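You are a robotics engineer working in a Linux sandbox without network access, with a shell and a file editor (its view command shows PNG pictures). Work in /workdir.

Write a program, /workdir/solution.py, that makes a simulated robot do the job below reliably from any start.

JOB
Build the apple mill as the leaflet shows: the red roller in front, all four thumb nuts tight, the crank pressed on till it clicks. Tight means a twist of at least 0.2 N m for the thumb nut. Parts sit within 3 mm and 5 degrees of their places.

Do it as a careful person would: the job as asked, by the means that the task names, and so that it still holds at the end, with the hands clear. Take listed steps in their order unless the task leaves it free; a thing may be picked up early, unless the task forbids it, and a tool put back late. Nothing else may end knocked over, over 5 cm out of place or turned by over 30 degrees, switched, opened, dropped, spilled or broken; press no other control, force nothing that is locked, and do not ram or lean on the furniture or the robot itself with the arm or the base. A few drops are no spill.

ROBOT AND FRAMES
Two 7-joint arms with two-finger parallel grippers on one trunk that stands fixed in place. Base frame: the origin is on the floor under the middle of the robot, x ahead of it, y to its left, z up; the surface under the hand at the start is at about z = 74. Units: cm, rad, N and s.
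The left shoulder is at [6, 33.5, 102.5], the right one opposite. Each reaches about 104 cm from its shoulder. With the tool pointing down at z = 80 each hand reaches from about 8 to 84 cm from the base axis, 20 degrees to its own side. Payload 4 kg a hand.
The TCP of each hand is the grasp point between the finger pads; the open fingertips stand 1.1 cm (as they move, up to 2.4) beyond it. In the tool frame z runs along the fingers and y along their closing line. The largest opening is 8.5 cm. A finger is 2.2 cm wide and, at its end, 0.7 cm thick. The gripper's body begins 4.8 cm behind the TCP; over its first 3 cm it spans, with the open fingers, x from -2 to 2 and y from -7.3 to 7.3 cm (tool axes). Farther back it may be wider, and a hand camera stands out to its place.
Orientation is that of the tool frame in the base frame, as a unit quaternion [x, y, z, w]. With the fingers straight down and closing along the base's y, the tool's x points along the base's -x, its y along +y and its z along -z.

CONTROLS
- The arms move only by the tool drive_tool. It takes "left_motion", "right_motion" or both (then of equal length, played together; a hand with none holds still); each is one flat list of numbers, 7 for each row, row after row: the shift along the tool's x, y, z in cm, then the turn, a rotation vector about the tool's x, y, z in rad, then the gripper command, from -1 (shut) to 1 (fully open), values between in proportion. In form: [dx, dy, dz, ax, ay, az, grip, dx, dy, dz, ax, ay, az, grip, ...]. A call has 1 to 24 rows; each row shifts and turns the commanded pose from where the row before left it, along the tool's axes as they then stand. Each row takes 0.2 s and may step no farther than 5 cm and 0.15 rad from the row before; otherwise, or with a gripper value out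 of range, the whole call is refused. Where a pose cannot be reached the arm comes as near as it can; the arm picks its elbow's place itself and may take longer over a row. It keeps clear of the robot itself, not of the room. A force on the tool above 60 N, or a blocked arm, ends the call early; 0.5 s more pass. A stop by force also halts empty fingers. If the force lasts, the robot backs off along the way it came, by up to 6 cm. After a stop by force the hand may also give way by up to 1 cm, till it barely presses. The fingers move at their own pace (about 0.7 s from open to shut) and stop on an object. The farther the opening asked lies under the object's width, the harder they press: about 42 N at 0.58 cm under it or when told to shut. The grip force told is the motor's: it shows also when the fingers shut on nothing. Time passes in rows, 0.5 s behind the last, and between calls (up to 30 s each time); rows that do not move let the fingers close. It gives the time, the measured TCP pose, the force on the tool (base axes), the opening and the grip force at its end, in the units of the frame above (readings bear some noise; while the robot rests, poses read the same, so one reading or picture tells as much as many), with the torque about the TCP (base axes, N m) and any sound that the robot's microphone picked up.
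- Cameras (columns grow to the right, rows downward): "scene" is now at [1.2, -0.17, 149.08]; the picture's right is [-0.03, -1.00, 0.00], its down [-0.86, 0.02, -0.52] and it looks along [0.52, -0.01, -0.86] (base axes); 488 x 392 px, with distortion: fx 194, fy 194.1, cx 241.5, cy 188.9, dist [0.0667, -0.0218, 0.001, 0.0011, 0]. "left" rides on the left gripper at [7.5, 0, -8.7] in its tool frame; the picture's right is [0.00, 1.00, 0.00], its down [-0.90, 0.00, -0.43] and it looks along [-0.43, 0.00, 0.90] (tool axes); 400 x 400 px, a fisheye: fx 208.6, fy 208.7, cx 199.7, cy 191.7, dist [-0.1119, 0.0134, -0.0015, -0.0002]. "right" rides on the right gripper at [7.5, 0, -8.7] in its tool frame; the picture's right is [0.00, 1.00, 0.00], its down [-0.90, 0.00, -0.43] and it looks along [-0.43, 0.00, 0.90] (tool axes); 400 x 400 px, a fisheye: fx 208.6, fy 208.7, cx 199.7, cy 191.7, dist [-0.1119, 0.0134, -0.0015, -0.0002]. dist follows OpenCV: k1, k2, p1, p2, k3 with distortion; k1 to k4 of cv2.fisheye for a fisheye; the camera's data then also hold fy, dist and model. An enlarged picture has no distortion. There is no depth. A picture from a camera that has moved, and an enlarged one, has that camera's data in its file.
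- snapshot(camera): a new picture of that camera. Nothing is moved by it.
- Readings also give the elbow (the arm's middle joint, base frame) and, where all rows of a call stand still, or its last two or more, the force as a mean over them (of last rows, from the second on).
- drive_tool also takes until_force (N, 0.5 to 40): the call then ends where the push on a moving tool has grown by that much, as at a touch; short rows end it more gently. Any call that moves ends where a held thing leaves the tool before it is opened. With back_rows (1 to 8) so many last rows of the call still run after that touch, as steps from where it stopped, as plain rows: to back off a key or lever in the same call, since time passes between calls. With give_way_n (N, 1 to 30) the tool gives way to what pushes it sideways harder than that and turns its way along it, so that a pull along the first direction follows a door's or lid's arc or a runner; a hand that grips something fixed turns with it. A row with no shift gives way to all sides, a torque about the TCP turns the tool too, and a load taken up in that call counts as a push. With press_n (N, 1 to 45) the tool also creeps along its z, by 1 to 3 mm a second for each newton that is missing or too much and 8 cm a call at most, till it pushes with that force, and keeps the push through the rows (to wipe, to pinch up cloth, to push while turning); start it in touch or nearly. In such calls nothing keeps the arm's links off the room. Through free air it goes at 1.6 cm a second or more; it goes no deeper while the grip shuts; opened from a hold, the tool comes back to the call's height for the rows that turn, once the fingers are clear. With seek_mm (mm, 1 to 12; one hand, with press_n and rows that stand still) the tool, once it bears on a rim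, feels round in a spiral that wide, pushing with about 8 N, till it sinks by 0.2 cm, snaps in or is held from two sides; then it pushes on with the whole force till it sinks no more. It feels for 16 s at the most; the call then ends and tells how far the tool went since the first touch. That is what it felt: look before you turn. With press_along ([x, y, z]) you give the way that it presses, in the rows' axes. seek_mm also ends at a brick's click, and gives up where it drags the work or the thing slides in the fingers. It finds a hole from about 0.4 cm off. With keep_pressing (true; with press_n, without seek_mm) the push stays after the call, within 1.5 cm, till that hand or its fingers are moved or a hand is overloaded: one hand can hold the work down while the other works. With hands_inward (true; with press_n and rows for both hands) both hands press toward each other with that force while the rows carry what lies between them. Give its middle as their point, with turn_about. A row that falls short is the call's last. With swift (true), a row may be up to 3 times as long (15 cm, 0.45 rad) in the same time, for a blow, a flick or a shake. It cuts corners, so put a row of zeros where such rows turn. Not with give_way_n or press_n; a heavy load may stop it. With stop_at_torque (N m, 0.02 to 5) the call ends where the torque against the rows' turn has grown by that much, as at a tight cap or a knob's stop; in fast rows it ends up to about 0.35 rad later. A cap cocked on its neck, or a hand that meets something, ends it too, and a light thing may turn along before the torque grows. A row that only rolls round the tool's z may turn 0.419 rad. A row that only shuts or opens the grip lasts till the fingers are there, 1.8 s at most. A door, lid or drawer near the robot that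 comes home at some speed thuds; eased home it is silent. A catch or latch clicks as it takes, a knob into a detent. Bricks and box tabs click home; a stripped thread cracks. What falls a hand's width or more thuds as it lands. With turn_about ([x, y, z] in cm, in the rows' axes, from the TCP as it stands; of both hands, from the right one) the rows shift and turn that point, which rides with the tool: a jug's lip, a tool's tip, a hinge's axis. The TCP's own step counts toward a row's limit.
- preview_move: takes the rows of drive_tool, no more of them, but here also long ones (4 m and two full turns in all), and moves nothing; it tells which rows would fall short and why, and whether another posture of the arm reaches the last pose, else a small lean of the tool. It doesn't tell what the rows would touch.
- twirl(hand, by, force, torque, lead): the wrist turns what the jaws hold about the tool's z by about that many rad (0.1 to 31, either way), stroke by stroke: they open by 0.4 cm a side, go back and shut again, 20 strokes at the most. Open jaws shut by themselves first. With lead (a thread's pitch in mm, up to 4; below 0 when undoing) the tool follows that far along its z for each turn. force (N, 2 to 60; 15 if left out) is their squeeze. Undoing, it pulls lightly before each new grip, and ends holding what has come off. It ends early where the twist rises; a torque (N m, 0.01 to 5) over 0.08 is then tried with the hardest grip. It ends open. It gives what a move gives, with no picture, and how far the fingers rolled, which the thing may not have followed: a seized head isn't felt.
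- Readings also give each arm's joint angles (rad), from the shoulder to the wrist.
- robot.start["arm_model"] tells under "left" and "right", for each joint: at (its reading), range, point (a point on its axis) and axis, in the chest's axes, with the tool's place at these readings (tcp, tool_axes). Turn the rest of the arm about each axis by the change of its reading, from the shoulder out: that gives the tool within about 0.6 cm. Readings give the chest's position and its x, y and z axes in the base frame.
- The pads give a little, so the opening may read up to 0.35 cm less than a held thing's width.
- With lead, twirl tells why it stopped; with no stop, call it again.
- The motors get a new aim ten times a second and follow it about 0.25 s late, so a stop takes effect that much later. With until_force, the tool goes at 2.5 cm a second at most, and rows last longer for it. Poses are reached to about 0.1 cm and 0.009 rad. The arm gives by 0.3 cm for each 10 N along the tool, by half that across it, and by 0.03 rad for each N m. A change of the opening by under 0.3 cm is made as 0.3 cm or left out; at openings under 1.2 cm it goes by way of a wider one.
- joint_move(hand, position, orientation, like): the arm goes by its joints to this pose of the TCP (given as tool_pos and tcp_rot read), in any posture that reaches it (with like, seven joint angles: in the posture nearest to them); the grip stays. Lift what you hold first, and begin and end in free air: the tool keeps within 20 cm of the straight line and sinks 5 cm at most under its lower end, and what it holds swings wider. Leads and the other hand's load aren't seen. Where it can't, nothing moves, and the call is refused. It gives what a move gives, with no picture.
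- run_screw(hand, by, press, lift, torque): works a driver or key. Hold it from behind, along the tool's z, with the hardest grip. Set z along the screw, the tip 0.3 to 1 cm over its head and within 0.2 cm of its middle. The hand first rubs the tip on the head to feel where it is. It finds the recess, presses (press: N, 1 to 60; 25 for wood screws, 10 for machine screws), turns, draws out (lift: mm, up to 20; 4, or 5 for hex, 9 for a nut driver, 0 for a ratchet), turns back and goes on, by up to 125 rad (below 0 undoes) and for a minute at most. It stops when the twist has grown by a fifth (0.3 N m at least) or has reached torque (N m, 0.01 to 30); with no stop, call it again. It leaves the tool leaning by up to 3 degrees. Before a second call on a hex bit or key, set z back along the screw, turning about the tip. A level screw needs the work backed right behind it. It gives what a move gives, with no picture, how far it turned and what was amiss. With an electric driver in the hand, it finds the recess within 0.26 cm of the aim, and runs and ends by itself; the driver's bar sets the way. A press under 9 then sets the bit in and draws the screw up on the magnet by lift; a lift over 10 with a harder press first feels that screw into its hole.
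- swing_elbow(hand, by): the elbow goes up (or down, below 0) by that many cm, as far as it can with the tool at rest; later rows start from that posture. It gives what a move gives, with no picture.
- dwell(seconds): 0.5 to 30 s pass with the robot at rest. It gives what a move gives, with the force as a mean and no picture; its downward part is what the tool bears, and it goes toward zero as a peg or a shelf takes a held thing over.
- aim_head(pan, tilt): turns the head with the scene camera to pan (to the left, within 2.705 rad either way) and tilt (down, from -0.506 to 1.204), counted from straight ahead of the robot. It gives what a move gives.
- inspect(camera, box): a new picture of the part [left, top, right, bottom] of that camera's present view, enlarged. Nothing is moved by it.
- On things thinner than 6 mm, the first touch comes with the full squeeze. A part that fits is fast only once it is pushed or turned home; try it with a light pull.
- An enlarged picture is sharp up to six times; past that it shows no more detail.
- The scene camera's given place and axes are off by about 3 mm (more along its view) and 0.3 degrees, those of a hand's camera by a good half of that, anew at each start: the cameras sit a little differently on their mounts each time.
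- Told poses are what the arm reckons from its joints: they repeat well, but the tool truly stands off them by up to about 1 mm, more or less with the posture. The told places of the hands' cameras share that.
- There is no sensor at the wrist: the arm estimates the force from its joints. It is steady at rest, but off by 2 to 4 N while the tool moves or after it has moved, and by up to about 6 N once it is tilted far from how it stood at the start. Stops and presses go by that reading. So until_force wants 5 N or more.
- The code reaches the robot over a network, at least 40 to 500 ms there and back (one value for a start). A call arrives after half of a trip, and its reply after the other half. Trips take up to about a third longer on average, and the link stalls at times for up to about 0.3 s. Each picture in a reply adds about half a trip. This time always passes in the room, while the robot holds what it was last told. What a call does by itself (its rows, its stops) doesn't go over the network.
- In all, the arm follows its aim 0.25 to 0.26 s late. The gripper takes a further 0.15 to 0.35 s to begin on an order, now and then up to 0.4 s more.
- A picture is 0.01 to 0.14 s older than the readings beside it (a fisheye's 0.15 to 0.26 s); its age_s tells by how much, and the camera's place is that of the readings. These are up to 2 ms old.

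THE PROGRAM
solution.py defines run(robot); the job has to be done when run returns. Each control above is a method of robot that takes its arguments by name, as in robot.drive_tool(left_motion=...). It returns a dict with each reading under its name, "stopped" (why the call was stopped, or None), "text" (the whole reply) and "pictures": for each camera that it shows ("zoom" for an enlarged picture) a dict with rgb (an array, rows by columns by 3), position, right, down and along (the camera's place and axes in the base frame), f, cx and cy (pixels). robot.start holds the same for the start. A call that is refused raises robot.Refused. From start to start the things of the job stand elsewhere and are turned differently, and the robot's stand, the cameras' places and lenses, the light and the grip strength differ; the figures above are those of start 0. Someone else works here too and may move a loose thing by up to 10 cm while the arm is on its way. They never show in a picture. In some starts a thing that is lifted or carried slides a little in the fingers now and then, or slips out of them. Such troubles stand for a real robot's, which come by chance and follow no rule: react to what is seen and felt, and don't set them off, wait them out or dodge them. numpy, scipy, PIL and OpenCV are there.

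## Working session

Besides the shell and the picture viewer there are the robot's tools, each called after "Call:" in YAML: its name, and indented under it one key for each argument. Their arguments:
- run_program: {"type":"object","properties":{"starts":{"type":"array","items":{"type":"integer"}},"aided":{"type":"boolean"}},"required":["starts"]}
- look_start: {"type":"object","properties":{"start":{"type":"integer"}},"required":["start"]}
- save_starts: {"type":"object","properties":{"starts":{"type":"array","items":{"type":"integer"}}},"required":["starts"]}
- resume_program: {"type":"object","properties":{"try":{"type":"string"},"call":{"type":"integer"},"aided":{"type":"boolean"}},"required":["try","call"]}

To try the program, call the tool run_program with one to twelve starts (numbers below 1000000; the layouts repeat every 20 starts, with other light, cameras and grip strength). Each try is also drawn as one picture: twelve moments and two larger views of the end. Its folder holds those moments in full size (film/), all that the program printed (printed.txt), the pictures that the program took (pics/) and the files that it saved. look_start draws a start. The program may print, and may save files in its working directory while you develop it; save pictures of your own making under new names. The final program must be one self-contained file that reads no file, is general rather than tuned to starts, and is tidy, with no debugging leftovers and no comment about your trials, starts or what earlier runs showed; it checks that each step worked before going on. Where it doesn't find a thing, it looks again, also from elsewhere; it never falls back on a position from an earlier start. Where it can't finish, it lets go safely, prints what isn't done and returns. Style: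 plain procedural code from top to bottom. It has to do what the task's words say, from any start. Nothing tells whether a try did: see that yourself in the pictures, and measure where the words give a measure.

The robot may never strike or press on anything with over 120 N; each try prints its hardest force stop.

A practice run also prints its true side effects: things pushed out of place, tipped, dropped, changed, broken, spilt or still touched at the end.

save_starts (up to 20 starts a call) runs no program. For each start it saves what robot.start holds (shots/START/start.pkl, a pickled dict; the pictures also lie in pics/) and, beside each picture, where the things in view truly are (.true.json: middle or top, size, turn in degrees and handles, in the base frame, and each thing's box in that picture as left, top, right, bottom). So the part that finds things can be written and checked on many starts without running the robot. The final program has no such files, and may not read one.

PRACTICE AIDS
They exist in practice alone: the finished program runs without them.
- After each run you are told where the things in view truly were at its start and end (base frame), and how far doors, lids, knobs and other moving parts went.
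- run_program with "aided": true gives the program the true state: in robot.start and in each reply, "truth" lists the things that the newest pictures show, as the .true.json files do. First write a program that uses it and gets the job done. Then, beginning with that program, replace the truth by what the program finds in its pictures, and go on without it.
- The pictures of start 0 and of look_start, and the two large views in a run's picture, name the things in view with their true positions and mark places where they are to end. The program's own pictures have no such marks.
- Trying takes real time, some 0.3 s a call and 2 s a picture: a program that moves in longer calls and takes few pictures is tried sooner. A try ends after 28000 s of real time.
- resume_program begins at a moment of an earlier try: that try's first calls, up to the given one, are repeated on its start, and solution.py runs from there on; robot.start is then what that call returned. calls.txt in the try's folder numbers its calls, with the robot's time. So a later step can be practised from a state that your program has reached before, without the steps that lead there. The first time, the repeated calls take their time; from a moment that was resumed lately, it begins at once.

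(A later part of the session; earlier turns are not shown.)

```bash
cd /workdir && cat src/50_move* src/60_look*
```

```text
# ---------------------------------------------------------------- moving the arms

SIDE = {"left": 1, "right": -1}
OPEN = 8.5
TABLE = 74.0
UPPER_ARM, FOREARM, WRIST = 42.1, 31.4, 31.0
DOWN = np.diag([-1.0, 1.0, -1.0, 1.0])
state = {}


class Mishap(Exception):
    """A step did not work and may be tried again; the message tells what was seen or felt."""


class Impasse(Exception):
    """The job cannot go on."""


def begin(robot):
    state.clear()
    state.update(robot=robot, reply=robot.start, fixed=[], loose=[], built=[], mill=None, table=TABLE, busy=None,
                 lost=None, attempt=None, failed=[])
    for hand in SIDE:
        lens = view_of(robot.start["pictures"][hand])
        shoulder = np.add(robot.start["chest position"], robot.start["arm_model"][hand]["point"][1])
        state[hand] = dict(aim=tool(hand), gap=OPEN, held=None, mill=None, lens=lens, correction=pose(),
                           mount=inv(tool(hand)) @ lens["T"], shoulder=shoulder)


def command(name, **arguments):
    reply = getattr(state["robot"], name)(**arguments)
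    if "t" in reply:
        state["reply"] = reply
    return reply


def tool(hand):
    T = pose(state["reply"][hand + "_tool_pos"])
    T[:3, :3] = Rotation.from_quat(state["reply"][hand + "_tcp_rot"]).as_matrix()
    return T


def opening(hand):
    return state["reply"][hand + "_finger_gap"]


def force(hand):
    return np.array(state["reply"][hand + "_ft_force"])


def apart(a, b):
    """The distance and the angle between two poses."""
    move = as_move(inv(a) @ b)
    return norm(move[:3]), norm(move[3:])


def leg(start, goal, step=4.5, turn_step=0.14, turns=0):
    """Poses along a straight line: the tool's z swings the short way while it twists, with extra full turns."""
    axis = np.cross(start[:3, 2], goal[:3, 2])
    swing = unit(axis) * np.arctan2(norm(axis), start[:3, 2] @ goal[:3, 2])
    left_over = start[:3, :3].T @ Rotation.from_rotvec(-swing).as_matrix() @ goal[:3, :3]
    twist = np.arctan2(left_over[1, 0], left_over[0, 0]) + 2 * np.pi * turns
    n = int(max(norm(goal[:3, 3] - start[:3, 3]) / step, np.hypot(norm(swing), twist) / turn_step)) + 1
    poses = []
    for s in np.arange(1, n + 1) / n:
        T = pose(start[:3, 3] + s * (goal[:3, 3] - start[:3, 3]))
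        T[:3, :3] = Rotation.from_rotvec(s * swing).as_matrix() @ start[:3, :3] @ Rotation.from_rotvec(s * twist * UP).as_matrix()
        poses.append(T)
    return poses


def play(hand, poses, **options):
    """Drives through the poses; gives the last reply."""
    arm = state[hand]
    for first in range(0, len(poses), 24):
        rows = []
        for T in poses[first:first + 24]:
            rows += [float(v) for v in as_move(inv(arm["aim"]) @ T)] + [float(np.clip(2 * arm["gap"] / OPEN - 1, -1, 1))]
            arm["aim"] = T
        reply = command("drive_tool", **{hand + "_motion": rows}, **options)
        distance, angle = apart(arm["aim"], tool(hand))
        if "on the row's line" in reply["text"]:
            arm["aim"] = shifted(arm["aim"], (tool(hand) - arm["aim"])[:3, 3])
        elif reply["stopped"] or "press_n" in options or distance > 0.15 or angle > 0.01:
            arm["aim"] = tool(hand)
        check_hold(hand)
        if reply["stopped"] or distance > 2.0 or angle > 0.1:
            break
    return reply


def check_hold(hand):
    """Notes a held part as loose again if the fingers have lost it."""
    held = state[hand]["held"]
    if held and ("left the tool" in str(state["reply"]["stopped"]) or opening(hand) < held["width"] / 2):
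        state[hand]["held"] = None
        state["lost"] = dict(kind=held["kind"], T=tool(hand) @ held["T"])
        raise Mishap("the " + held["kind"] + " slipped out of the fingers")


def go(hand, goal, step=4.5, **options):
    return play(hand, leg(state[hand]["aim"], goal, step) + [goal], **options)


def settle(hand, goal, within=0.07):
    """Goes to a pose nearby and corrects by the readings."""
    for _ in range(3):
        go(hand, goal, 2.0)
        distance, angle = apart(goal, tool(hand))
        if distance < within and angle < 0.008:
            return
        state[hand]["aim"] = tool(hand)
    if distance > 0.4 or angle > 0.04:
        raise Mishap("the arm fell short")


def set_fingers(hand, gap):
    state[hand]["gap"] = gap
    play(hand, [state[hand]["aim"]])


def joints(hand):
    return np.array(state["reply"][hand + "_joint angles"])


def posture(hand, T):
    """For a pose of the tool, with the elbow straight up: the wrist's distance from the shoulder and the joint angles."""
    x, y, z = T[:3, 3] - WRIST * T[:3, 2] - state[hand]["shoulder"]
    distance, heading, side = norm((x, y, z)), np.arctan2(y, x), SIDE[hand]
    flex = np.arccos(np.clip((distance ** 2 - UPPER_ARM ** 2 - FOREARM ** 2) / (2 * UPPER_ARM * FOREARM), -1, 1))
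    lean = np.arctan2(np.hypot(x, y), z) - np.arctan2(FOREARM * np.sin(flex), UPPER_ARM + FOREARM * np.cos(flex))
    R = Rotation.from_euler("ZY", [heading, lean + flex]).as_matrix().T @ T[:3, :3]
    wrist = [side * np.arctan2(R[1, 2], R[0, 2]), np.arccos(np.clip(R[2, 2], -1, 1)), side * np.arctan2(-R[2, 1], R[2, 0])]
    return distance, np.array([-side * heading, lean, 0, flex] + wrist)


def strain(hand, T):
    """0 for an easy pose, 1 or more for one that is out of reach."""
    distance, angles = posture(hand, T)
    return max((28.0 - distance) / 3.0, (distance - 66.0) / 6.0, (angles[5] - 1.7) / 0.3, (0.5 - angles[5]) / 0.3,
               (abs(angles[4]) - 1.7) / 0.8, (abs(angles[6]) - 2.6) / 0.8, 0.0)


def obstacles(without=None):
    things = state["fixed"] + state["built"] + state["loose"]
    return [(SHAPES[thing["kind"]], thing["T"]) for thing in things if thing is not without]


def clearance(shape, T, things, limit):
    least = min(limit, carry(T, shape["corners"])[:, 2].min() - state["table"] + 0.25)
    for other, at in things:
        least = gap_between(shape, T, other, at, least)
    return least


def hand_clearance(T, gap, things, limit=1.5):
    return clearance(gripper_shape(round(gap, 1)), T, things, limit)


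def room_at(hand, T, things, limit):
    """The clearance of the hand and of what it holds."""
    held = state[hand]["held"]
    least = hand_clearance(T, max(opening(hand), state[hand]["gap"]), things, limit)
    return clearance(SHAPES[held["kind"]], T @ held["T"], things, least) if held else least


def passable(hand, poses, things, room):
    return all(strain(hand, T) < 1.08 and room_at(hand, T, things, 2.0) > room for T in poses)


def column(hand, T, things, room):
    """The poses straight above this one, as far up as the way is free."""
    poses = [T]
    while poses[-1][2, 3] < 112 and passable(hand, leg(poses[-1], shifted(poses[-1], 3 * UP), 1.6), things, room):
        poses.append(shifted(poses[-1], 3 * UP))
    return poses


def twist_for(hand, a, b):
    """The extra full turns, 0 or one either way, that keep the last joint within its range from one pose to another."""
    angles = [[joints(hand)[6]] + [posture(hand, T)[1][6] for T in leg(a, b, 9, 0.5, turns)] for turns in (0, 1, -1)]
    return (0, 1, -1)[int(np.argmin([np.abs(np.unwrap(way)[1:]).max() for way in angles] + np.array([0, 0.3, 0.3])))]


def route(hand, goal):
    """The shortest clear way to a pose, as the poses up and across and the poses down again; None if there is none."""
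    start, things = state[hand]["aim"], obstacles()
    least = min(2.0, room_at(hand, start, things, 2.0), room_at(hand, goal, things, 2.0)) - 0.3
    columns = [column(hand, T, things, least) for T in (start, goal)]
    for room in (1.7, least):
        tops = product(*[[T for T in poses if room_at(hand, T, things, 2.0) > room] for poses in columns])
        for a, b in sorted(tops, key=lambda top: top[0][2, 3] + top[1][2, 3] + apart(*top)[0]):
            turns = twist_for(hand, a, b)
            if all(passable(hand, leg(a, b, step, step / 14, turns), things, room) for step in (9, 2)):
                return leg(start, a) + [a] + leg(a, b, turns=turns) + [b], leg(b, goal) + [goal]
    return None


def move_joints(hand, T, like):
    """Goes to a pose by the joints; tells whether the robot agreed to."""
    try:
        command("joint_move", hand=hand, position=T[:3, 3].tolist(), like=[float(angle) for angle in like],
                orientation=Rotation.from_matrix(T[:3, :3]).as_quat().tolist())
    except state["robot"].Refused:
        return False
    state[hand]["aim"] = T if apart(T, tool(hand))[0] < 0.15 else tool(hand)
    check_hold(hand)
    return True


def unwind(hand):
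    """Moves of the tool wind up the shoulder bit by bit; this unwinds it in small steps with the tool at rest."""
    for _ in range(8):
        T, now = state[hand]["aim"], joints(hand)
        change = posture(hand, T)[1] - now
        if abs(now[2]) < 0.3 or np.abs(change[4:]).max() > 1.5 or abs(now[6] + change[6]) > 2.95 or room_at(hand, T, obstacles(), 2.0) < 1.2:
            return
        if not move_joints(hand, T, now + change * min(1.0, 0.45 / abs(now[2]))):
            return


def parking(hand):
    return pose((25, 62 * SIDE[hand], 112), 140 * SIDE[hand]) @ DOWN


def untangle(hand):
    """Lifts the hand and takes the arm by its joints to the posture in which it parks."""
    go(hand, column(hand, state[hand]["aim"], obstacles(), -1.0)[-1])
    if tool(hand)[2, 3] > 104:
        move_joints(hand, parking(hand), posture(hand, parking(hand))[1])


def travel(hand, goal):
    """Takes the hand to a pose through free air."""
    for attempt in range(3):
        way = route(hand, goal)
        for poses in way or ():
            if play(hand, poses)["stopped"]:
                raise Mishap("the arm was stopped on its way")
            arrived = apart(poses[-1], tool(hand))[0] < 1.5 and apart(poses[-1], tool(hand))[1] < 0.05
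            if poses is way[0]:
                unwind(hand)
            if not arrived:
                break
        if way and arrived:
            distance, angle = apart(goal, tool(hand))
            return settle(hand, goal, 0.15) if distance > 0.15 or angle > 0.01 else None
        if way is None or attempt > 0:
            untangle(hand)
    raise Mishap("the arm found no way")


def park(hand):
    if apart(parking(hand), tool(hand))[0] > 2:
        travel(hand, parking(hand))


def take_over(hand):
    """Makes room for this hand by parking the other."""
    for other in SIDE:
        if other != hand:
            park(other)
    state["busy"] = hand
# ---------------------------------------------------------------- looking

WANTED = {"hopper": 1, "pan": 1, "red roller": 1, "white roller": 1, "crank": 1, "bar": 2, "block": 4, "nut": 4}


def mill(hand=None):
    """The frame's pose, as this hand reckons it."""
    known = state[hand]["mill"] if hand else None
    return state["mill"] if known is None else known


def box_round(view, points):
    """A box of the picture's shape that takes in the points as far as the picture goes."""
    pixels = project(view, points)
    size = np.array(view["rgb"].shape[1::-1], float)
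    low, high = np.clip(pixels.min(axis=0), 0, size), np.clip(pixels.max(axis=0), 0, size)
    half = size / 2 * np.clip(((high - low) / size).max(), 1 / 6, 0.66)
    middle = np.clip((low + high) / 2, half, size - half)
    return [int(v) for v in np.r_[middle - half, middle + half]]


def cube(middle, half):
    return middle + np.asarray(half) * (np.indices((2, 2, 2)).reshape(3, -1).T * 2 - 1)


def round_about(kind, T, margin):
    """Points that enclose a part with a margin to its sides."""
    return (carry(T, SHAPES[kind]["corners"])[:, None] + cube(0, (margin, margin, 0))).reshape(-1, 3)


def hand_view(hand, points):
    """An enlarged picture of these points from the hand's camera, with the tool's pose at that time."""
    arm = state[hand]
    play(hand, [arm["aim"]])
    box = box_round(dict(arm["lens"], T=tool(hand) @ arm["mount"]), points)
    view = view_of(command("inspect", camera=hand, box=box)["pictures"]["zoom"])
    view["tool"] = view["T"] @ inv(arm["mount"])
    view["T"] = view["T"] @ arm["correction"]
    view["blockers"] = [(gripper_shape(round(max(opening(hand), 0.0), 1))["sight"], view["tool"])]
    return view


def looking_at(hand, point, distance, yaw, lean=0.0):
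    """The tool pose that puts a point in the middle of the hand camera's picture."""
    T = pose(yaw=yaw, pitch=-lean) @ DOWN
    return shifted(T, point - carry(T @ state[hand]["mount"], distance * UP))


def scene_view(points):
    box = box_round(state["scene"], points)
    view = view_of(command("inspect", camera="scene", box=box)["pictures"]["zoom"])
    view["T"] = shifted(view["T"], state["scene shift"])
    return view


def best_of(found):
    return max(found, key=lambda item: item[0], default=(0.0, None))


def find_frame():
    """The frame's pose from the head camera."""
    shape = SHAPES["frame"]
    for pan, tilt in ((0.0, 1.0), (0.25, 0.85), (-0.25, 0.85)):
        command("aim_head", pan=pan, tilt=tilt)
        wide = state["scene"] = view_of(command("snapshot", camera="scene")["pictures"]["scene"])
        state["scene shift"] = np.zeros(3)
        middle = np.array([50.0, 0.0, state["table"]])
        wide["table"] = table_colour(wide, middle)
        for rough in silhouette_peaks(shape, pose(), wide, colour_mask(wide, "green"), middle, (25, 35), 0.1)[:3]:
            view = scene_view(cube(rough[:3, 3] + 6 * UP, (16, 16, 7)))
            T, _ = align(shape, rough, view, np.arange(0, 360, 4) - yaw_of(rough), 36)
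            T = onto_level(T, view, state["table"])
            T, edges, _ = fit(shape, T, [view], (2, 2, 0.3, 1e-3, 1e-3, 0.1))
            if edges > 0.55:
                return T
    raise Mishap("the frame is not in sight")


def find_leaflet():
    """The leaflet stands behind the work; it is only wanted as something to keep clear of."""
    shape, wide = SHAPES["leaflet"], state["scene"]
    known = covered(wide, obstacles())
    mask = colour_mask(wide, "grey")
    found = []
    for x in np.arange(8, 32, 3.0):
        for y in np.arange(-40, 41, 3.0):
            T = mill() @ pose((x, y, 0))
            foot = [project(wide, carry(T, rectangle(*span, 0))) for span in ((0, 9, -21, 21), (-3, 9, -26, 26))]
            inside, whole = [paint(np.zeros_like(mask), [p]) * (1 - known) for p in foot]
            found.append(((mask * inside).sum() / (inside.sum() + 1) - (mask * (whole - inside)).sum() / (whole.sum() - inside.sum() + 1), T))
    rough = best_of(found)[1]
    view = scene_view(carry(rough, cube((9, 0, 12), (14, 27, 14))))
    found = []
    for back in np.arange(-4, 9, 1.5):
        T, _ = align(shape, rough @ pose((back, 0, 0)), view, np.arange(-16, 17, 2), 30, obstacles())
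        T, edges, _ = fit(shape, onto_level(T, view, rough[2, 3]), [view], (2, 2, 0.1, 1e-3, 1e-3, 0.1), obstacles())
        found.append((edges, T))
    return best_of(found)[1]


def calibrate(hand):
    """Looks at the frame from several sides to learn how the camera sits and where this arm reckons the frame."""
    arm, shape, sights = state[hand], SHAPES["frame"], []
    others = [(s, T) for s, T in obstacles() if s is not shape]
    for yaw, distance, lean in ((20, 40, 0), (90, 25, -10), (180, 34, -15), (270, 25, -10), (200, 22, -20)):
        try:
            travel(hand, looking_at(hand, carry(mill(), (0, 0, 9)), distance, SIDE[hand] * yaw, lean))
        except Mishap:
            continue
        view = hand_view(hand, round_about("frame", mill(), 1.0))
        rough = [align(shape, shifted(mill(), rise * UP), view, (-1, 0, 1), 21, others) for rise in np.arange(-1.5, 1.6, 0.5)]
        T, edges, _ = fit(shape, max(rough, key=lambda found: found[1])[0], [view], (1, 1, 1, 0.03, 0.03, 0.03), others)
        note("cal", hand, round(edges, 2), six(T))
        if edges > 0.5:
            arm.setdefault("table", table_colour(view, mill()[:3, 3]))
            sights.append((view["T"], inv(view["T"]) @ T @ pose(9 * UP)))

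    def errors(x):
        frame = level @ small_move(x[6:]) @ pose(9 * UP)
        misfit = [as_move(inv(frame) @ camera @ small_move(x[:6]) @ seen) / np.repeat([0.03, 0.003], 3) for camera, seen in sights]
        return np.concatenate(misfit + [x / np.array([0.2] * 3 + [0.003] * 3 + [2, 2, 0.12, 5e-4, 5e-4, 0.05])])

    if len(sights) < 2:
        raise Mishap("the " + hand + " hand's camera did not show the frame")
    level = pose(np.r_[mill()[:2, 3], TABLE], yaw_of(mill()))
    x = least_squares(errors, np.zeros(12)).x
    arm["correction"], arm["mill"] = small_move(x[:6]), level @ small_move(x[6:])
    note("correction", hand, six(arm["correction"]), six(arm["mill"]))
    adopt_frame(arm["mill"])


def adopt_frame(T):
    """Takes a better pose of the frame, and shifts all that was seen together with it."""
    if not state["built"]:
        by = T[:3, 3] - state["mill"][:3, 3]
        state["scene shift"] = state["scene shift"] + by
        for thing in state["fixed"] + state["loose"]:
            thing["T"] = T if thing["kind"] == "frame" else shifted(thing["T"], by)
    state["mill"], state["table"] = T, T[2, 3]


def middle_of(thing):
    corners = SHAPES[thing["kind"]]["corners"]
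    return carry(thing["T"], (corners.min(axis=0) + corners.max(axis=0)) / 2)


def missing(kind):
    return WANTED[kind] - sum(thing["kind"] == kind for thing in state["built"] + state["loose"])


def is_new(thing, instead_of=None):
    """Whether a find lies on the table and is none of the parts that are known already."""
    x, y, _ = carry(inv(mill()), thing["T"][:3, 3])
    known = [other for other in state["loose"] if other is not instead_of]
    return -26 < x < 38 and abs(y) < 60 and all(norm(middle_of(thing) - middle_of(other)) > 2 for other in known)


def note_parts(views):
    """Adds the parts that these pictures show and that are not yet known; upright ones are the likelier."""
    for kind in WANTED:
        if missing(kind) > 0:
            found = [item for view in views for item in detect(kind, view, view["middle"], view["half"], obstacles())]
            for score, T in sorted(found, key=lambda item: -item[0] - 0.15 * (kind != "crank" and item[1][2, 2] > 0.9)):
                if score > 0.4 and missing(kind) > 0 and is_new(dict(kind=kind, T=T)):
                    state["loose"].append(dict(kind=kind, T=T))
                    note("found", kind, round(score, 2), six(T))


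def find_rack(views):
    """The rack, by the red roller that lies in it, and the rollers in their slots."""
    red = best_of([item for view in views
                   for item in detect("red roller", view, view["middle"], view["half"], obstacles(), [pose(3.1 * UP)])])
    if red[0] < 0.4:
        return
    view = scene_view(cube(red[1][:3, 3], (13, 13, 3)))
    found = []
    for slot in (-3.9, 3.9):
        T = pose(red[1][:3, 3] - 3.1 * UP, yaw_of(red[1])) @ pose((-slot, 0, 0))
        rollers = [(SHAPES["red roller"], red[1]), (SHAPES["white roller"], T @ pose((-slot, 0, 3.1)))]
        T, edges, _ = fit(SHAPES["rack"], T, [view], (0.5, 0.5, 0.01, 1e-3, 1e-3, 0.05), obstacles() + rollers)
        found.append((edges, (T, slot)))
    T, slot = best_of(found)[1]
    state["fixed"].append(dict(kind="rack", T=T))
    state["loose"] += [dict(kind="red roller", T=red[1], perched=True),
                       dict(kind="white roller", T=T @ pose((-slot, 0, 3.1)), perched=True)]


def survey():
    """With both arms aside, looks over the whole table with the head camera."""
    for hand in SIDE:
        park(hand)
    views = []
    for x in (-11, 19):
        for y in (-40, 0, 40):
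            middle = carry(mill(), (x, y, 0))
            view = scene_view(cube(middle + 3 * UP, (19, 25, 3)))
            views.append(dict(view, middle=middle, half=(20, 26), table=table_colour(view, mill()[:3, 3])))
    if not any(thing["kind"] == "rack" for thing in state["fixed"]):
        find_rack(views)
    note_parts(views)


def look_over(spot):
    """Looks straight down on a spot of the table with the hand that gets there best, and notes what lies there."""
    options = []
    for hand in SIDE:
        for yaw in range(0, 360, 45):
            T = looking_at(hand, spot, 38, yaw, -20)
            cost = 3 * strain(hand, T) + 0.2 * apart(T, tool(hand))[1] + 0.5 * (hand != state["busy"])
            if strain(hand, T) < 1 and hand_clearance(T, OPEN, obstacles(), 2.0) >= 2.0:
                options.append((-cost, (hand, T)))
    if options:
        hand, T = best_of(options)[1]
        take_over(hand)
        state[hand]["gap"] = OPEN
        travel(hand, T)
        view = hand_view(hand, cube(spot, (18, 18, 0)))
        show(view, obstacles(), "over")
        note_parts([dict(view, middle=spot, half=(18, 18), table=table_colour(view, spot))])


def search(kind, near):
    """Looks for a kind of part until none is missing: near a point, with the head, then all over with the hands."""
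    near = np.r_[near[:2], state["table"]]
    spots = [carry(mill(), (x, y, 0)) for x in (-12, 16) for y in (-48, -24, 0, 24, 48)]
    look_over(near)
    if missing(kind) > 0:
        survey()
    for spot in sorted(spots, key=lambda spot: norm(spot - near)):
        if missing(kind) > 0:
            look_over(spot)
```

```bash
cd /workdir && cat src/20_shapes* src/25_parts* 
```

```text
# ---------------------------------------------------------------- shapes

def new_shape(spacing):
    """Edge points with their directions, round rods, convex solids, and points on the solids' edges."""
    return dict(spacing=spacing, edges=np.zeros((0, 6)), rods=np.zeros((0, 7)), solids=[], skin=np.zeros((0, 3)))


def spread(a, b, spacing):
    n = int(norm(np.subtract(b, a)) / spacing + 0.6137) or 1
    return np.asarray(a) + np.outer((np.arange(n) + 0.5) / n, np.subtract(b, a))


def add_line(shape, a, b):
    points = spread(a, b, shape["spacing"])
    along = np.tile(unit(np.subtract(b, a)), (len(points), 1))
    shape["edges"] = np.vstack([shape["edges"], np.hstack([points, along])])


def add_loop(shape, corners):
    for a, b in zip(corners, np.roll(corners, -1, axis=0)):
        add_line(shape, a, b)


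def rectangle(x0, x1, y0, y1, z):
    return np.array([[x0, y0, z], [x1, y0, z], [x1, y1, z], [x0, y1, z]], float)


def circle(middle, axis, radius, n):
    u = unit(np.cross(axis, [0.48, 0.6, 0.64]))
    angles = np.arange(n) * 2 * np.pi / n
    return middle + radius * (np.outer(np.cos(angles), u) + np.outer(np.sin(angles), np.cross(unit(axis), u)))


def add_ring(shape, middle, axis, radius):
    points = circle(middle, axis, radius, max(12, int(6.2832 * radius / shape["spacing"])))
    along = unit(np.cross(axis, points - middle))
    shape["edges"] = np.vstack([shape["edges"], np.hstack([points, along])])


def add_solid(shape, corners):
    corners = np.asarray(corners, float)
    hull = ConvexHull(corners)
    planes = hull.equations[np.unique(hull.equations.round(4) + 0.0, axis=0, return_index=True)[1]]
    on_plane = np.abs(corners @ planes[:, :3].T + planes[:, 3]) < 1e-3
    pairs = np.argwhere(np.triu(on_plane.astype(int) @ on_plane.T.astype(int), 1) >= 2)
    shape["skin"] = np.vstack([shape["skin"], corners] + [spread(corners[i], corners[j], 0.5) for i, j in pairs])
    shape["solids"].append(dict(planes=planes, corners=corners, low=corners.min(axis=0), high=corners.max(axis=0)))


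def add_prism(shape, foot, top, lines=True):
    add_solid(shape, np.vstack([foot, top]))
    if lines:
        add_loop(shape, foot)
        add_loop(shape, top)
        for a, b in zip(foot, top):
            add_line(shape, a, b)


def add_box(shape, x0, x1, y0, y1, z0, z1, lines=True):
    add_prism(shape, rectangle(x0, x1, y0, y1, z0), rectangle(x0, x1, y0, y1, z1), lines)


def add_rod(shape, a, b, radius, rings=(True, True)):
    axis = unit(np.subtract(b, a))
    points = spread(a, b, shape["spacing"])
    shape["rods"] = np.vstack([shape["rods"], np.hstack([points, np.tile(np.r_[axis, radius], (len(points), 1))])])
    add_solid(shape, np.vstack([circle(end, axis, radius, 12) for end in (a, b)]))
    for end, wanted in zip((a, b), rings):
        if wanted:
            add_ring(shape, np.array(end, float), axis, radius)


def outline(shape, eye):
    """Edge points and directions of a shape as seen from eye, in the shape's own axes."""
    at, axis, radius = shape["rods"][:, :3], shape["rods"][:, 3:6], shape["rods"][:, 6:]
    across = np.cross(axis, eye - at)
    near = np.minimum(radius / (norm(across, axis=1, keepdims=True) + 1e-9), 1.0)
    at = at + radius * near * np.cross(unit(across), axis)
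    side = radius * np.sqrt(1 - near ** 2) * unit(across)
    edges = np.vstack([shape["edges"], np.hstack([at + side, axis]), np.hstack([at - side, axis])])
    return edges[:, :3], edges[:, 3:]


def hidden(shape, T, eye, points):
    """Which points the shape at pose T hides from eye."""
    eye, points = carry(inv(T), eye), carry(inv(T), points)
    out = np.zeros(len(points), bool)
    for solid in shape["solids"]:
        planes = solid["planes"]
        height = points @ planes[:, :3].T + planes[:, 3] + 0.012
        rate = (eye - points) @ planes[:, :3].T
        cross = -height / np.where(np.abs(rate) < 1e-9, 1e-9, rate)
        enter = np.where(rate < 0, cross, 0).max(axis=1)
        leave = np.where(rate >= 0, cross, 1).min(axis=1)
        out |= np.maximum(enter, 0) < np.minimum(leave, 1)
    return out


def nearest(shape, points, limit):
    """How far the nearest of these points, in the shape's own axes, stays from it; limit at the most."""
    least = limit
    for solid in shape["solids"]:
        margin = max(least, 0.0)
        close = points[np.all((points > solid["low"] - margin) & (points < solid["high"] + margin), axis=1)]
        if len(close):
            least = min(least, (close @ solid["planes"][:, :3].T + solid["planes"][:, 3]).max(axis=1).min())
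    return least


def near_points(points, shape, limit):
    low, high = shape["corners"].min(axis=0) - max(limit, 0.0), shape["corners"].max(axis=0) + max(limit, 0.0)
    return points[np.all((points > low) & (points < high), axis=1)]


def gap_between(one, at, other, other_at, limit):
    """The clearance between two shapes, limit at the most."""
    if norm(at[:3, 3] - other_at[:3, 3]) > one["radius"] + other["radius"] + limit:
        return limit
    relative = inv(other_at) @ at
    limit = nearest(other, near_points(carry(relative, one["skin"]), other, limit), limit)
    return nearest(one, near_points(carry(inv(relative), other["skin"]), one, limit), limit)


def finished(shape, **facts):
    corners = np.vstack([solid["corners"] for solid in shape["solids"]])
    return dict(shape, corners=corners, size=np.ptp(corners, axis=0), radius=norm(corners, axis=1).max(), **facts)
# ---------------------------------------------------------------- the parts, in their axes as they sit in the mill

UP = np.array([0.0, 0.0, 1.0])


def frame_shape():
    s = new_shape(0.25)
    add_box(s, -8.97, 8.97, -9.97, 9.97, 0, 0.78, lines=False)
    add_loop(s, rectangle(-8.97, 8.97, -9.97, 9.97, 0.78))
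    add_box(s, 6.7, 7.7, -5.1, 5.1, 0.8, 3.8)
    for side in (-1, 1):
        add_box(s, -7.53, 7.53, side * 5.1, side * 7.7, 0.8, 11.0)
        for end in (-1, 1):
            add_loop(s, rectangle(end * 1.35, end * 3.85, side * 5.55, side * 7.25, 11.0))
            add_rod(s, (end * 6.2, side * 6.4, 11.0), (end * 6.2, side * 6.4, 12.25), 0.79)
            add_rod(s, (end * 6.2, side * 6.4, 12.25), (end * 6.2, side * 6.4, 14.1), 0.3, (False, False))
    return finished(s, colour="green", level=6.0, period=360, rests=[pose()])


def rack_shape():
    s = new_shape(0.3)
    add_box(s, -6.15, 6.15, -8.9, 8.9, 0, 0.55)
    for side in (-1, 1):
        for x0, x1 in ((-6.0, -4.5), (-3.3, 3.3), (4.5, 6.0)):
            add_box(s, x0, x1, side * 5.9, side * 6.9, 0.55, 3.6)
    return finished(s)


def leaflet_shape():
    s = new_shape(0.5)
    face = np.array([[0, -21, 0.2], [0, 21, 0.2], [14.6, 21, 26.6], [14.6, -21, 26.6]])
    add_solid(s, np.vstack([face, face[2:] * [1.32, 1, 0]]))
    add_loop(s, face)
    return finished(s, colour="bright", level=0.0, period=360, rests=[pose()], patches=[face])


def rounded(half_x, half_y, radius, z):
    angles = np.radians([0, 45, 90, 90, 135, 180, 180, 225, 270, 270, 315, 360])
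    signs = np.repeat([(1, 1), (-1, 1), (-1, -1), (1, -1)], 3, axis=0)
    flat = signs * [half_x - radius, half_y - radius] + radius * np.column_stack([np.cos(angles), np.sin(angles)])
    return np.column_stack([flat, np.full(12, z)])


def add_walls(shape, foot, rim, thickness):
    for i in range(len(rim)):
        outer = np.array([foot[i - 1], foot[i], rim[i - 1], rim[i]])
        add_solid(shape, np.vstack([outer, outer - thickness * np.sign(outer) * [1, 1, 0]]))


def pan_shape():
    s = new_shape(0.25)
    rim = rounded(6.49, 4.78, 0.65, 4.94)
    corners = [0, 2, 3, 5, 6, 8, 9, 11]
    add_walls(s, rim[corners] * [1, 1, 0], rim[corners], 0.25)
    add_box(s, -6.2, 6.2, -4.5, 4.5, 0, 0.2, lines=False)
    add_loop(s, rim)
    add_loop(s, rounded(6.49, 4.78, 0.65, 0.3))
    s["spacing"] = 0.08
    add_box(s, -10.92, -6.5, -1.07, 1.07, 3.2, 4.58)
    return finished(s, colour="grey", level=4.9, period=360, rests=[pose()], patches=[rim, s["solids"][-1]["corners"]])


def block_shape():
    s = new_shape(0.1)
    half = [(1.19, 0), (1.19, 2.59), (0.69, 2.59), (0.545, 2.44), (0.545, 1.4)]
    face = np.array([(x, 0.785, z) for x, z in half + [(-x, z) for x, z in half[::-1]]])
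    back = face * [1, -1, 1]
    add_loop(s, face)
    add_loop(s, back)
    for a, b in zip(face, back):
        add_line(s, a, b)
    add_box(s, -1.19, 1.19, -0.785, 0.785, 0, 1.4, lines=False)
    for horn in (slice(0, 5), slice(5, 10)):
        add_solid(s, np.vstack([face[horn], back[horn]]))
    rests = [pose(), pose((0, 1.3, 0.8), roll=90), pose((-1.3, 0, 1.2), pitch=90), pose((0, 0, 2.6), roll=180)]
    return finished(s, colour="brass", level=1.6, period=180, rests=rests)


def roller_shape(colour, right_end):
    s = new_shape(0.2)
    add_rod(s, (0, -4.77, 0), (0, 4.77, 0), 2.3)
    s["spacing"] = 0.1
    add_rod(s, (0, 4.77, 0), (0, 7.75, 0), 0.49, (False, True))
    add_rod(s, (0, -4.77, 0), (0, right_end, 0), 0.49, (False, True))
    return finished(s, colour=colour, level=2.7, period=180 if colour == "bright" else 360,
                    rests=[pose((0, 0, 2.25))], patches=[s["solids"][0]["corners"]])


def bar_shape():
    s = new_shape(0.15)
    add_box(s, -7.5, 7.5, -1.1, 1.1, 0, 1.0)
    add_rod(s, (0, 0, 1.0), (0, 0, 2.05), 0.39, (False, False))
    for end in (-1, 1):
        add_ring(s, np.array([end * 6.2, 0, 1.0]), UP, 0.345)
    return finished(s, colour="bright", level=1.0, period=180, rests=[pose()])


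def nut_shape():
    s = new_shape(0.1)
    add_rod(s, (0, 0, 0.45), (0, 0, 1.68), 1.33)
    add_rod(s, (0, 0, 0), (0, 0, 0.45), 0.8, (True, False))
    for z in (0, 1.68):
        add_ring(s, z * UP, UP, 0.33)
    rests = [pose(), pose((0, 1.05, 1.3), roll=90), pose((0, 0, 1.68), roll=180)]
    return finished(s, colour="dark", level=1.4, period=0, rests=rests)


def hopper_shape():
    s = new_shape(0.25)
    foot, rim = rectangle(-3.95, 3.95, -5.07, 5.07, 0.9), rectangle(-7.15, 7.15, -7.53, 7.53, 9.52)
    add_walls(s, foot, rim, 0.12)
    add_loop(s, rim)
    add_loop(s, rim - 0.14 * np.sign(rim) * [1, 1, 0])
    add_loop(s, foot)
    for a, b in zip(foot, rim):
        add_line(s, a, b)
    add_box(s, -0.77, 0.77, -6.88, 6.88, 8.0, 9.38)
    for side in (-1, 1):
        add_box(s, -3, 3, side * 5.3, side * 7.7, 0, 0.35)
        add_ring(s, np.array([0, side * 6.4, 0.35]), UP, 0.5)
    return finished(s, colour="grey", level=9.5, period=180, rests=[pose()], patches=[rim])


def crank_shape():
    s = new_shape(0.12)
    add_rod(s, (0, 0, 0), (0, -2.2, 0), 1.295)
    add_box(s, 1.15, 7.97, -0.76, -0.02, -0.72, 0.72)
    patches = [solid["corners"] for solid in s["solids"]]
    add_rod(s, (6.9, -0.76, 0), (6.9, -5.72, 0), 0.93)
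    add_ring(s, np.zeros(3), (0, 1, 0), 0.67)
    add_ring(s, np.array([0, -2.4, 0]), (0, 1, 0), 1.08)
    rests = [pose(roll=-90), pose((0, 0, 1.3), pitch=2.9), pose((0, 0, 1.3), pitch=2.9, roll=180)]
    return finished(s, colour="red", level=1.2, period=360, rests=rests, patches=patches)


SHAPES = {"frame": frame_shape(), "rack": rack_shape(), "leaflet": leaflet_shape(), "pan": pan_shape(),
          "block": block_shape(), "white roller": roller_shape("bright", -7.75),
          "red roller": roller_shape("red", -10.45), "bar": bar_shape(), "nut": nut_shape(),
          "hopper": hopper_shape(), "crank": crank_shape()}


def fingertip(gap):
    """How far the fingertips stand beyond the TCP at this opening."""
    return 2.4 - 5.7 * (1 - np.sqrt(1 - ((gap / 2 - 0.6) / 5.7) ** 2))


@lru_cache(maxsize=None)
def gripper_shape(gap):
    """The hand with its camera and wrist, in the tool's axes."""
    s = new_shape(0.5)
    tip, half = fingertip(gap), gap / 2
    for side in (-1, 1):
        add_box(s, -1.1, 1.1, side * half, side * (half + 0.75), tip - 3.8, tip, lines=False)
        add_box(s, -0.9, 0.9, side * (half + 0.7), side * (half + 1.35), tip - 3.8, tip - 0.6, lines=False)
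        link = [(half + 0.05, tip - 3.8), (half + 1.4, tip - 3.6), (half + 3.1, tip - 4.4),
                (6.2 + 0.13 * gap, tip - 9.0), (4.0, -10.0), (half * 0.45 + 0.05, -6.0)]
        add_solid(s, [(x * (1.45 if z > tip - 5 else 2.0), side * y, z) for y, z in link for x in (-1, 1)])
    add_solid(s, [(x, side * y, z) for x in (-2, 2) for side in (-1, 1) for y, z in ((2.4, -4.8), (4.2, -8), (3.8, -10.5))])
    add_solid(s, np.vstack([circle(z * UP, UP, r, 10) for z, r in ((-10.0, 4.0), (-16.0, 4.9), (-35.0, 4.9))]))
    add_box(s, -5.5, -2.9, -1.8, 1.8, -12.1, -8.3, lines=False)
    sight = list(s["solids"])
    add_box(s, 3.5, 9.6, -1.3, 1.3, -12.5, -8.2, lines=False)
    add_box(s, 3.5, 7.7, -4.7, 4.7, -16.2, -13.6, lines=False)
    return finished(s, sight=dict(solids=sight))
```

```bash
cd /workdir && cat src/30_fit* src/40_find*; cat dev/t10.py; cat /tmp/fuzz.txt | tail -30
```

```text
# ---------------------------------------------------------------- fitting shapes to pictures

def seen_edges(shape, T, view, blockers):
    """The unhidden edge points of a shape: own places, pixels and normals in the picture."""
    eye = view["T"][:3, 3]
    own, along = outline(shape, carry(inv(T), eye))
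    points = carry(T, own)
    pixels = project(view, points)
    keep = np.flatnonzero(in_picture(view, pixels, 3))
    for other, at in [(shape, T)] + list(blockers) + view.get("blockers", []):
        keep = keep[~hidden(other, at, eye, points[keep])]
    tangent = unit(project(view, points[keep] + 0.01 * along[keep] @ T[:3, :3].T) - pixels[keep])
    return own[keep], pixels[keep], tangent[:, ::-1] * [1, -1]


def edge_profile(view, pixels, normals, reach):
    """Steps along each normal, and how fast the colour changes at each of them."""
    steps = np.arange(-reach - 1, reach + 1.01, 0.5)
    across = pixels[:, None] + steps[None, :, None] * normals[:, None]
    tangent = (normals[:, ::-1] * [1, -1])[:, None]
    colours = sum(colours_at(view["image"], across + k * tangent) for k in (-2, -1, 0, 1, 2)) / 5
    return steps[1:-1], norm(colours[:, 2:] - colours[:, :-2], axis=2)


def edge_offsets(view, pixels, normals, reach):
    """How far along its normal each point's best edge lies, and a weight for it."""
    steps, slope = edge_profile(view, pixels, normals, reach)
    mid = slope[:, 1:-1]
    peak = (mid >= slope[:, :-2]) & (mid > slope[:, 2:]) & (mid > 2.0)
    worth = np.where(peak, np.sqrt(mid) * np.exp(-(steps[1:-1] / reach) ** 2), 0)
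    k, i = worth.argmax(axis=1) + 1, np.arange(len(pixels))
    a, b, c = slope[i, k - 1], slope[i, k], slope[i, k + 1]
    found = worth.max(axis=1) > 0
    offset = steps[k] + 0.25 * (a - c) / np.minimum(a - 2 * b + c, -1e-6)
    return np.where(found, offset, reach), np.where(found, b ** 2 / (b ** 2 + 36), 0)


def fit(shape, T, views, slack, blockers=(), reaches=(8, 5, 3, 2, 2), axes=None, expected=None):
    """Pulls a shape's edges onto those in the pictures.

    slack holds the spread allowed about the expected pose, along and about the given axes (else the base's).
    Gives the pose, the share of its edges that are confirmed, and how many edge points were seen."""
    expected = T if expected is None else expected
    axes = pose(expected[:3, 3]) if axes is None else axes
    inner = inv(axes) @ expected
    move, prior = as_move(inv(axes) @ T @ inv(inner)), 4.0 / np.square(slack)
    for reach in reaches:
        rates, offsets, weights = [], [], []
        for view in views:
            own, pixels, normals = seen_edges(shape, T, view, blockers)
            if len(own):
                offset, weight = edge_offsets(view, pixels, normals, reach)
                nudged = [project(view, carry(axes @ small_move(move + 1e-4 * e) @ inner, own)) for e in np.eye(6)]
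                rates.append(np.column_stack([((p - pixels) * normals).sum(axis=1) / 1e-4 for p in nudged]))
                offsets.append(offset)
                weights.append(weight)
        if sum(map(len, offsets)) < 8:
            return T, 0.0, 0
        rate, offset, weight, step = np.vstack(rates), np.concatenate(offsets), np.concatenate(weights), np.zeros(6)
        for width in reach * np.array([1, 0.7, 0.5, 0.4, 0.35, 0.35]):
            w = weight / (1 + ((offset - rate @ step) / width) ** 2) ** 2
            step = np.linalg.solve(rate.T @ (rate * w[:, None]) + np.diag(prior), rate.T @ (w * offset) - prior * move)
        move = move + step
        T = axes @ small_move(move) @ inner
    return T, float(np.mean(weight * (np.abs(offset - rate @ step) < 1.2))), len(offset)


def align(shape, T, view, turns, reach, blockers=()):
    """A coarse search over turns about the vertical and shifts of the picture; gives the best pose and score."""
    grid = np.arange(-reach, reach + 0.1, 1.5)
    shifts = np.stack(np.meshgrid(grid, grid), axis=-1).reshape(-1, 2)
    best = (T, 0.0)
    for turn in turns:
        turned = pose(T[:3, 3], turn) @ pose(-T[:3, 3]) @ T
        own, pixels, normals = seen_edges(shape, turned, view, blockers)
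        if len(own) < 8:
            continue
        every = slice(None, None, len(own) // 250 + 1)
        steps, slope = edge_profile(view, pixels[every], normals[every], 1.5 * reach + 1)
        worth = cv2.GaussianBlur(slope ** 2 / (slope ** 2 + 36), (7, 1), 1.5)
        index = np.rint((normals[every] @ shifts.T - steps[0]) * 2).astype(int)
        scores = np.take_along_axis(worth, index, axis=1).mean(axis=0)
        if scores.max() > best[1]:
            middle = carry(turned, own).mean(axis=0)
            depth = (middle - view["T"][:3, 3]) @ view["T"][:3, 2]
            best = (shifted(turned, view["T"][:3, :2] @ shifts[scores.argmax()] * depth / view["f"]), scores.max())
    return best
# ---------------------------------------------------------------- finding parts

def ramp(values, low, high):
    return np.clip((values - low) / (high - low), 0, 1)


def table_colour(view, middle):
    """The colour of the bare table in a picture."""
    grid = np.mgrid[-24:34:1.0, -58:58:1.0].reshape(2, -1).T
    pixels = project(view, np.column_stack([grid, np.zeros(len(grid))]) + middle)
    colours = np.log(colours_at(view["image"], pixels[in_picture(view, pixels)][None])[0] + 4)
    redness = colours[:, 0] - colours[:, 2]
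    low, high = np.percentile(redness, [55, 90])
    return np.exp(np.median(colours[(redness >= low) & (redness <= high)], axis=0))


def colour_mask(view, colour):
    """How much each pixel looks like this colour, judged against the table's."""
    red, green, blue = np.log((view["image"] + 4) / view["table"]).transpose(2, 0, 1)
    warm, yellow = red - green, green - blue
    if colour == "green":
        return ramp(-warm, 0.33, 0.55)
    if colour == "red":
        return ramp(warm, 0.25, 0.5) * ramp(-yellow, -0.25, -0.05)
    if colour == "brass":
        return ramp(yellow, 0.2, 0.45)
    grey = ramp(-warm - yellow, 0.12, 0.3) * ramp(warm, -0.7, -0.55)
    if colour == "bright":
        return grey * ramp(green, 0.0, 0.35)
    if colour == "dark":
        return np.maximum(grey * ramp(-green, -0.7, -0.4), ramp(-green, 0.9, 1.3) * ramp(-yellow, -0.15, 0))
    return grey


def paint(canvas, polygons):
    for polygon in polygons:
        hull = cv2.convexHull(np.clip(polygon * 8, -1e5, 1e5).astype(np.int32))
        cv2.fillConvexPoly(canvas, hull, 1.0, cv2.LINE_8, 3)
    return canvas


def patches_of(shape):
    return shape.get("patches") or [solid["corners"] for solid in shape["solids"]]


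def covered(view, things):
    """The pixels that these things take up."""
    canvas = np.zeros(view["rgb"].shape[:2], np.float32)
    for shape, T in things:
        ahead = [c for c in (carry(T, solid["corners"]) for solid in shape["solids"])
                 if (carry(inv(view["T"]), c)[:, 2] > 0.5).any()]
        paint(canvas, [project(view, corners) for corners in ahead])
    return canvas


def colour_match(shape, T, view, mask, known):
    """The share of a shape's pixels that have its colour, less part of that share around it."""
    inside = paint(np.zeros_like(mask), [project(view, carry(T, patch)) for patch in patches_of(shape)])
    width = int(0.5 * view["f"] / norm(T[:3, 3] - view["T"][:3, 3])) + 2
    whole = cv2.dilate(covered(view, [(shape, T)]), np.ones((3, 3), np.uint8))
    around = (cv2.dilate(whole, np.ones((2 * width + 1,) * 2, np.uint8)) - whole) * (1 - known)
    inside *= 1 - known
    return (mask * inside).sum() / (inside.sum() + 20) - 0.6 * (mask * around).sum() / (around.sum() + 20)


def silhouette_peaks(shape, rest, view, mask, middle, half, least=0.3):
    """Where on the table, and turned how, a resting shape covers the colour mask best."""
    scale = 3.0 if shape["radius"] < 4 else 2.0 if shape["radius"] < 9 else 1.0
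    level, eye = middle[2] + shape["level"], view["T"][:3, 3]
    pad = int((shape["radius"] + 2.5) * scale)
    xs, ys = [c + np.arange(-int(h * scale) - pad, int(h * scale) + pad + 1) / scale for c, h in zip(middle, half)]
    grid = np.stack(np.broadcast_arrays(xs[None, :], ys[:, None], level), axis=-1)
    pixels = project(view, grid.reshape(-1, 3)).reshape(len(ys), len(xs), 2)
    flat = colours_at(cv2.GaussianBlur(mask, (0, 0), 1.0), pixels) * in_picture(view, pixels).astype(np.float32)
    period = shape["period"] if rest[2, 2] > 0.9 or rest[2, 2] < -0.9 else 360
    turns = np.arange(0, max(period, 1), 30 if shape["radius"] < 4 else 7.5)
    scores = []
    for turn in turns:
        masks = []
        for patches in (patches_of(shape), [solid["corners"] for solid in shape["solids"]]):
            rays = [carry(pose(middle, turn) @ rest, patch) - eye for patch in patches]
            outlines = [(eye + ray * (level - eye[2]) / ray[:, 2:] - middle)[:, :2] * scale + pad for ray in rays]
            masks.append(paint(np.zeros((2 * pad + 1,) * 2, np.float32), outlines))
        inside, whole = masks[0], np.maximum(*masks)
        around = cv2.dilate(whole, np.ones((5, 5), np.uint8)) - whole
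        scores.append(cv2.matchTemplate(flat, inside / inside.sum() - 0.8 * around / around.sum(), cv2.TM_CCORR))
    best, which = np.max(scores, axis=0), np.argmax(scores, axis=0)
    peaks = np.argwhere((best > least) & (best >= cv2.dilate(best, np.ones((7, 7), np.uint8))))
    peaks = sorted(peaks, key=lambda peak: -best[tuple(peak)])[:7]
    return [pose((xs[j + pad], ys[i + pad], middle[2]), turns[which[i, j]]) @ rest for i, j in peaks]


def onto_level(T, view, z):
    """The pose slid along the camera's ray till its origin has this height."""
    ray = T[:3, 3] - view["T"][:3, 3]
    return shifted(T, ray * (z - T[2, 3]) / ray[2])


def settle_on_table(shape, T, view, mask, known, blockers):
    """Refines a rough resting pose; gives a score for the match, and the pose."""
    pixels_per_cm = view["f"] / norm(T[:3, 3] - view["T"][:3, 3])
    turns = np.arange(-24, 25, 8) if shape["radius"] < 4 else np.arange(-7.5, 8, 2.5)
    if shape["period"] == 0 and abs(T[2, 2]) > 0.9:
        turns = [0]
    start, _ = align(shape, T, view, turns, min(pixels_per_cm * (0.4 + 0.1 * shape["radius"]), 18), blockers)
    start = onto_level(start, view, T[2, 3])
    T, edges, _ = max((fit(shape, start, [view], (1, 1, 0.01, 1e-3, 1e-3, 0.3), blockers, reaches)
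                       for reaches in ((5, 3, 2), (10, 8, 5, 3, 2))), key=lambda result: result[1])
    in_view = in_picture(view, project(view, carry(T, shape["skin"]))).mean()
    return edges * colour_match(shape, T, view, mask, known) * min(1.0, in_view / 0.8), T


def detect(kind, view, middle, half, blockers, rests=None, guesses=()):
    """The resting poses of a kind of part within half of middle in a picture, with scores, the best first."""
    shape = SHAPES[kind]
    known = covered(view, list(blockers) + view.get("blockers", []))
    mask = colour_mask(view, shape["colour"]) * (1 - known)
    starts = [T for rest in rests or shape["rests"] for T in silhouette_peaks(shape, rest, view, mask, middle, half)]
    if kind in ("pan", "red roller"):
        starts += [T @ pose(yaw=180) for T in starts]
    found = [settle_on_table(shape, T, view, mask, known, blockers) for T in starts + list(guesses)]
    return sorted(found, key=lambda item: -item[0])
exec(open('/workdir/dev/off.py').read())
import time
load_cp('/workdir/runs/020_start5/cp_146_block.bin')
th=first('block'); print(six(th['T']), six(inv(mill())@th['T']), six(mill()))
for t in state['fixed']+state['loose']: print(t['kind'],six(inv(mill())@t['T']))
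goals=goals_for(*STEPS[4])
p=plan_for(th,goals); hand=p['hand']
above=backed_off(th['T']@p['T'],8); print(hand,six(above),posture(hand,above),hand_clearance(above,OPEN,obstacles()))
for h in np.arange(0,36,3): print(h,np.array(posture(hand,shifted(above,h*UP))),hand_clearance(shifted(above,h*UP),OPEN,obstacles(),4))
for g in grips_for('block'):
    pick=th['T']@g['T']; print(g['width'],np.array([strain(h,backed_off(pick,b)) for h in SIDE for b in (0,8)]),np.array([hand_clearance(backed_off(pick,b),g['width']+1,obstacles(th),2) for b in (0,3,7)]))
020_start0 1 ok cpu 290 max 245 asides 2
020_start1 1 ok cpu 61 max 11 asides 1
020_start10 1 ok cpu 329 max 274 asides 3
020_start11 1 ok cpu 33 max 6 asides 0
      WARN joint move
020_start2 1 ok cpu 228 max 163 asides 5
020_start3 1 ok cpu 43 max 8 asides 3
020_start4 1 ok cpu 31 max 5 asides 0
020_start5 1 ok cpu 65 max 17 asides 3
020_start6 1 ok cpu 79 max 49 asides 2
020_start7 1 ok cpu 44 max 10 asides 1
020_start8 1 ok cpu 56 max 21 asides 1
020_start9 1 ok cpu 49 max 15 asides 1
```

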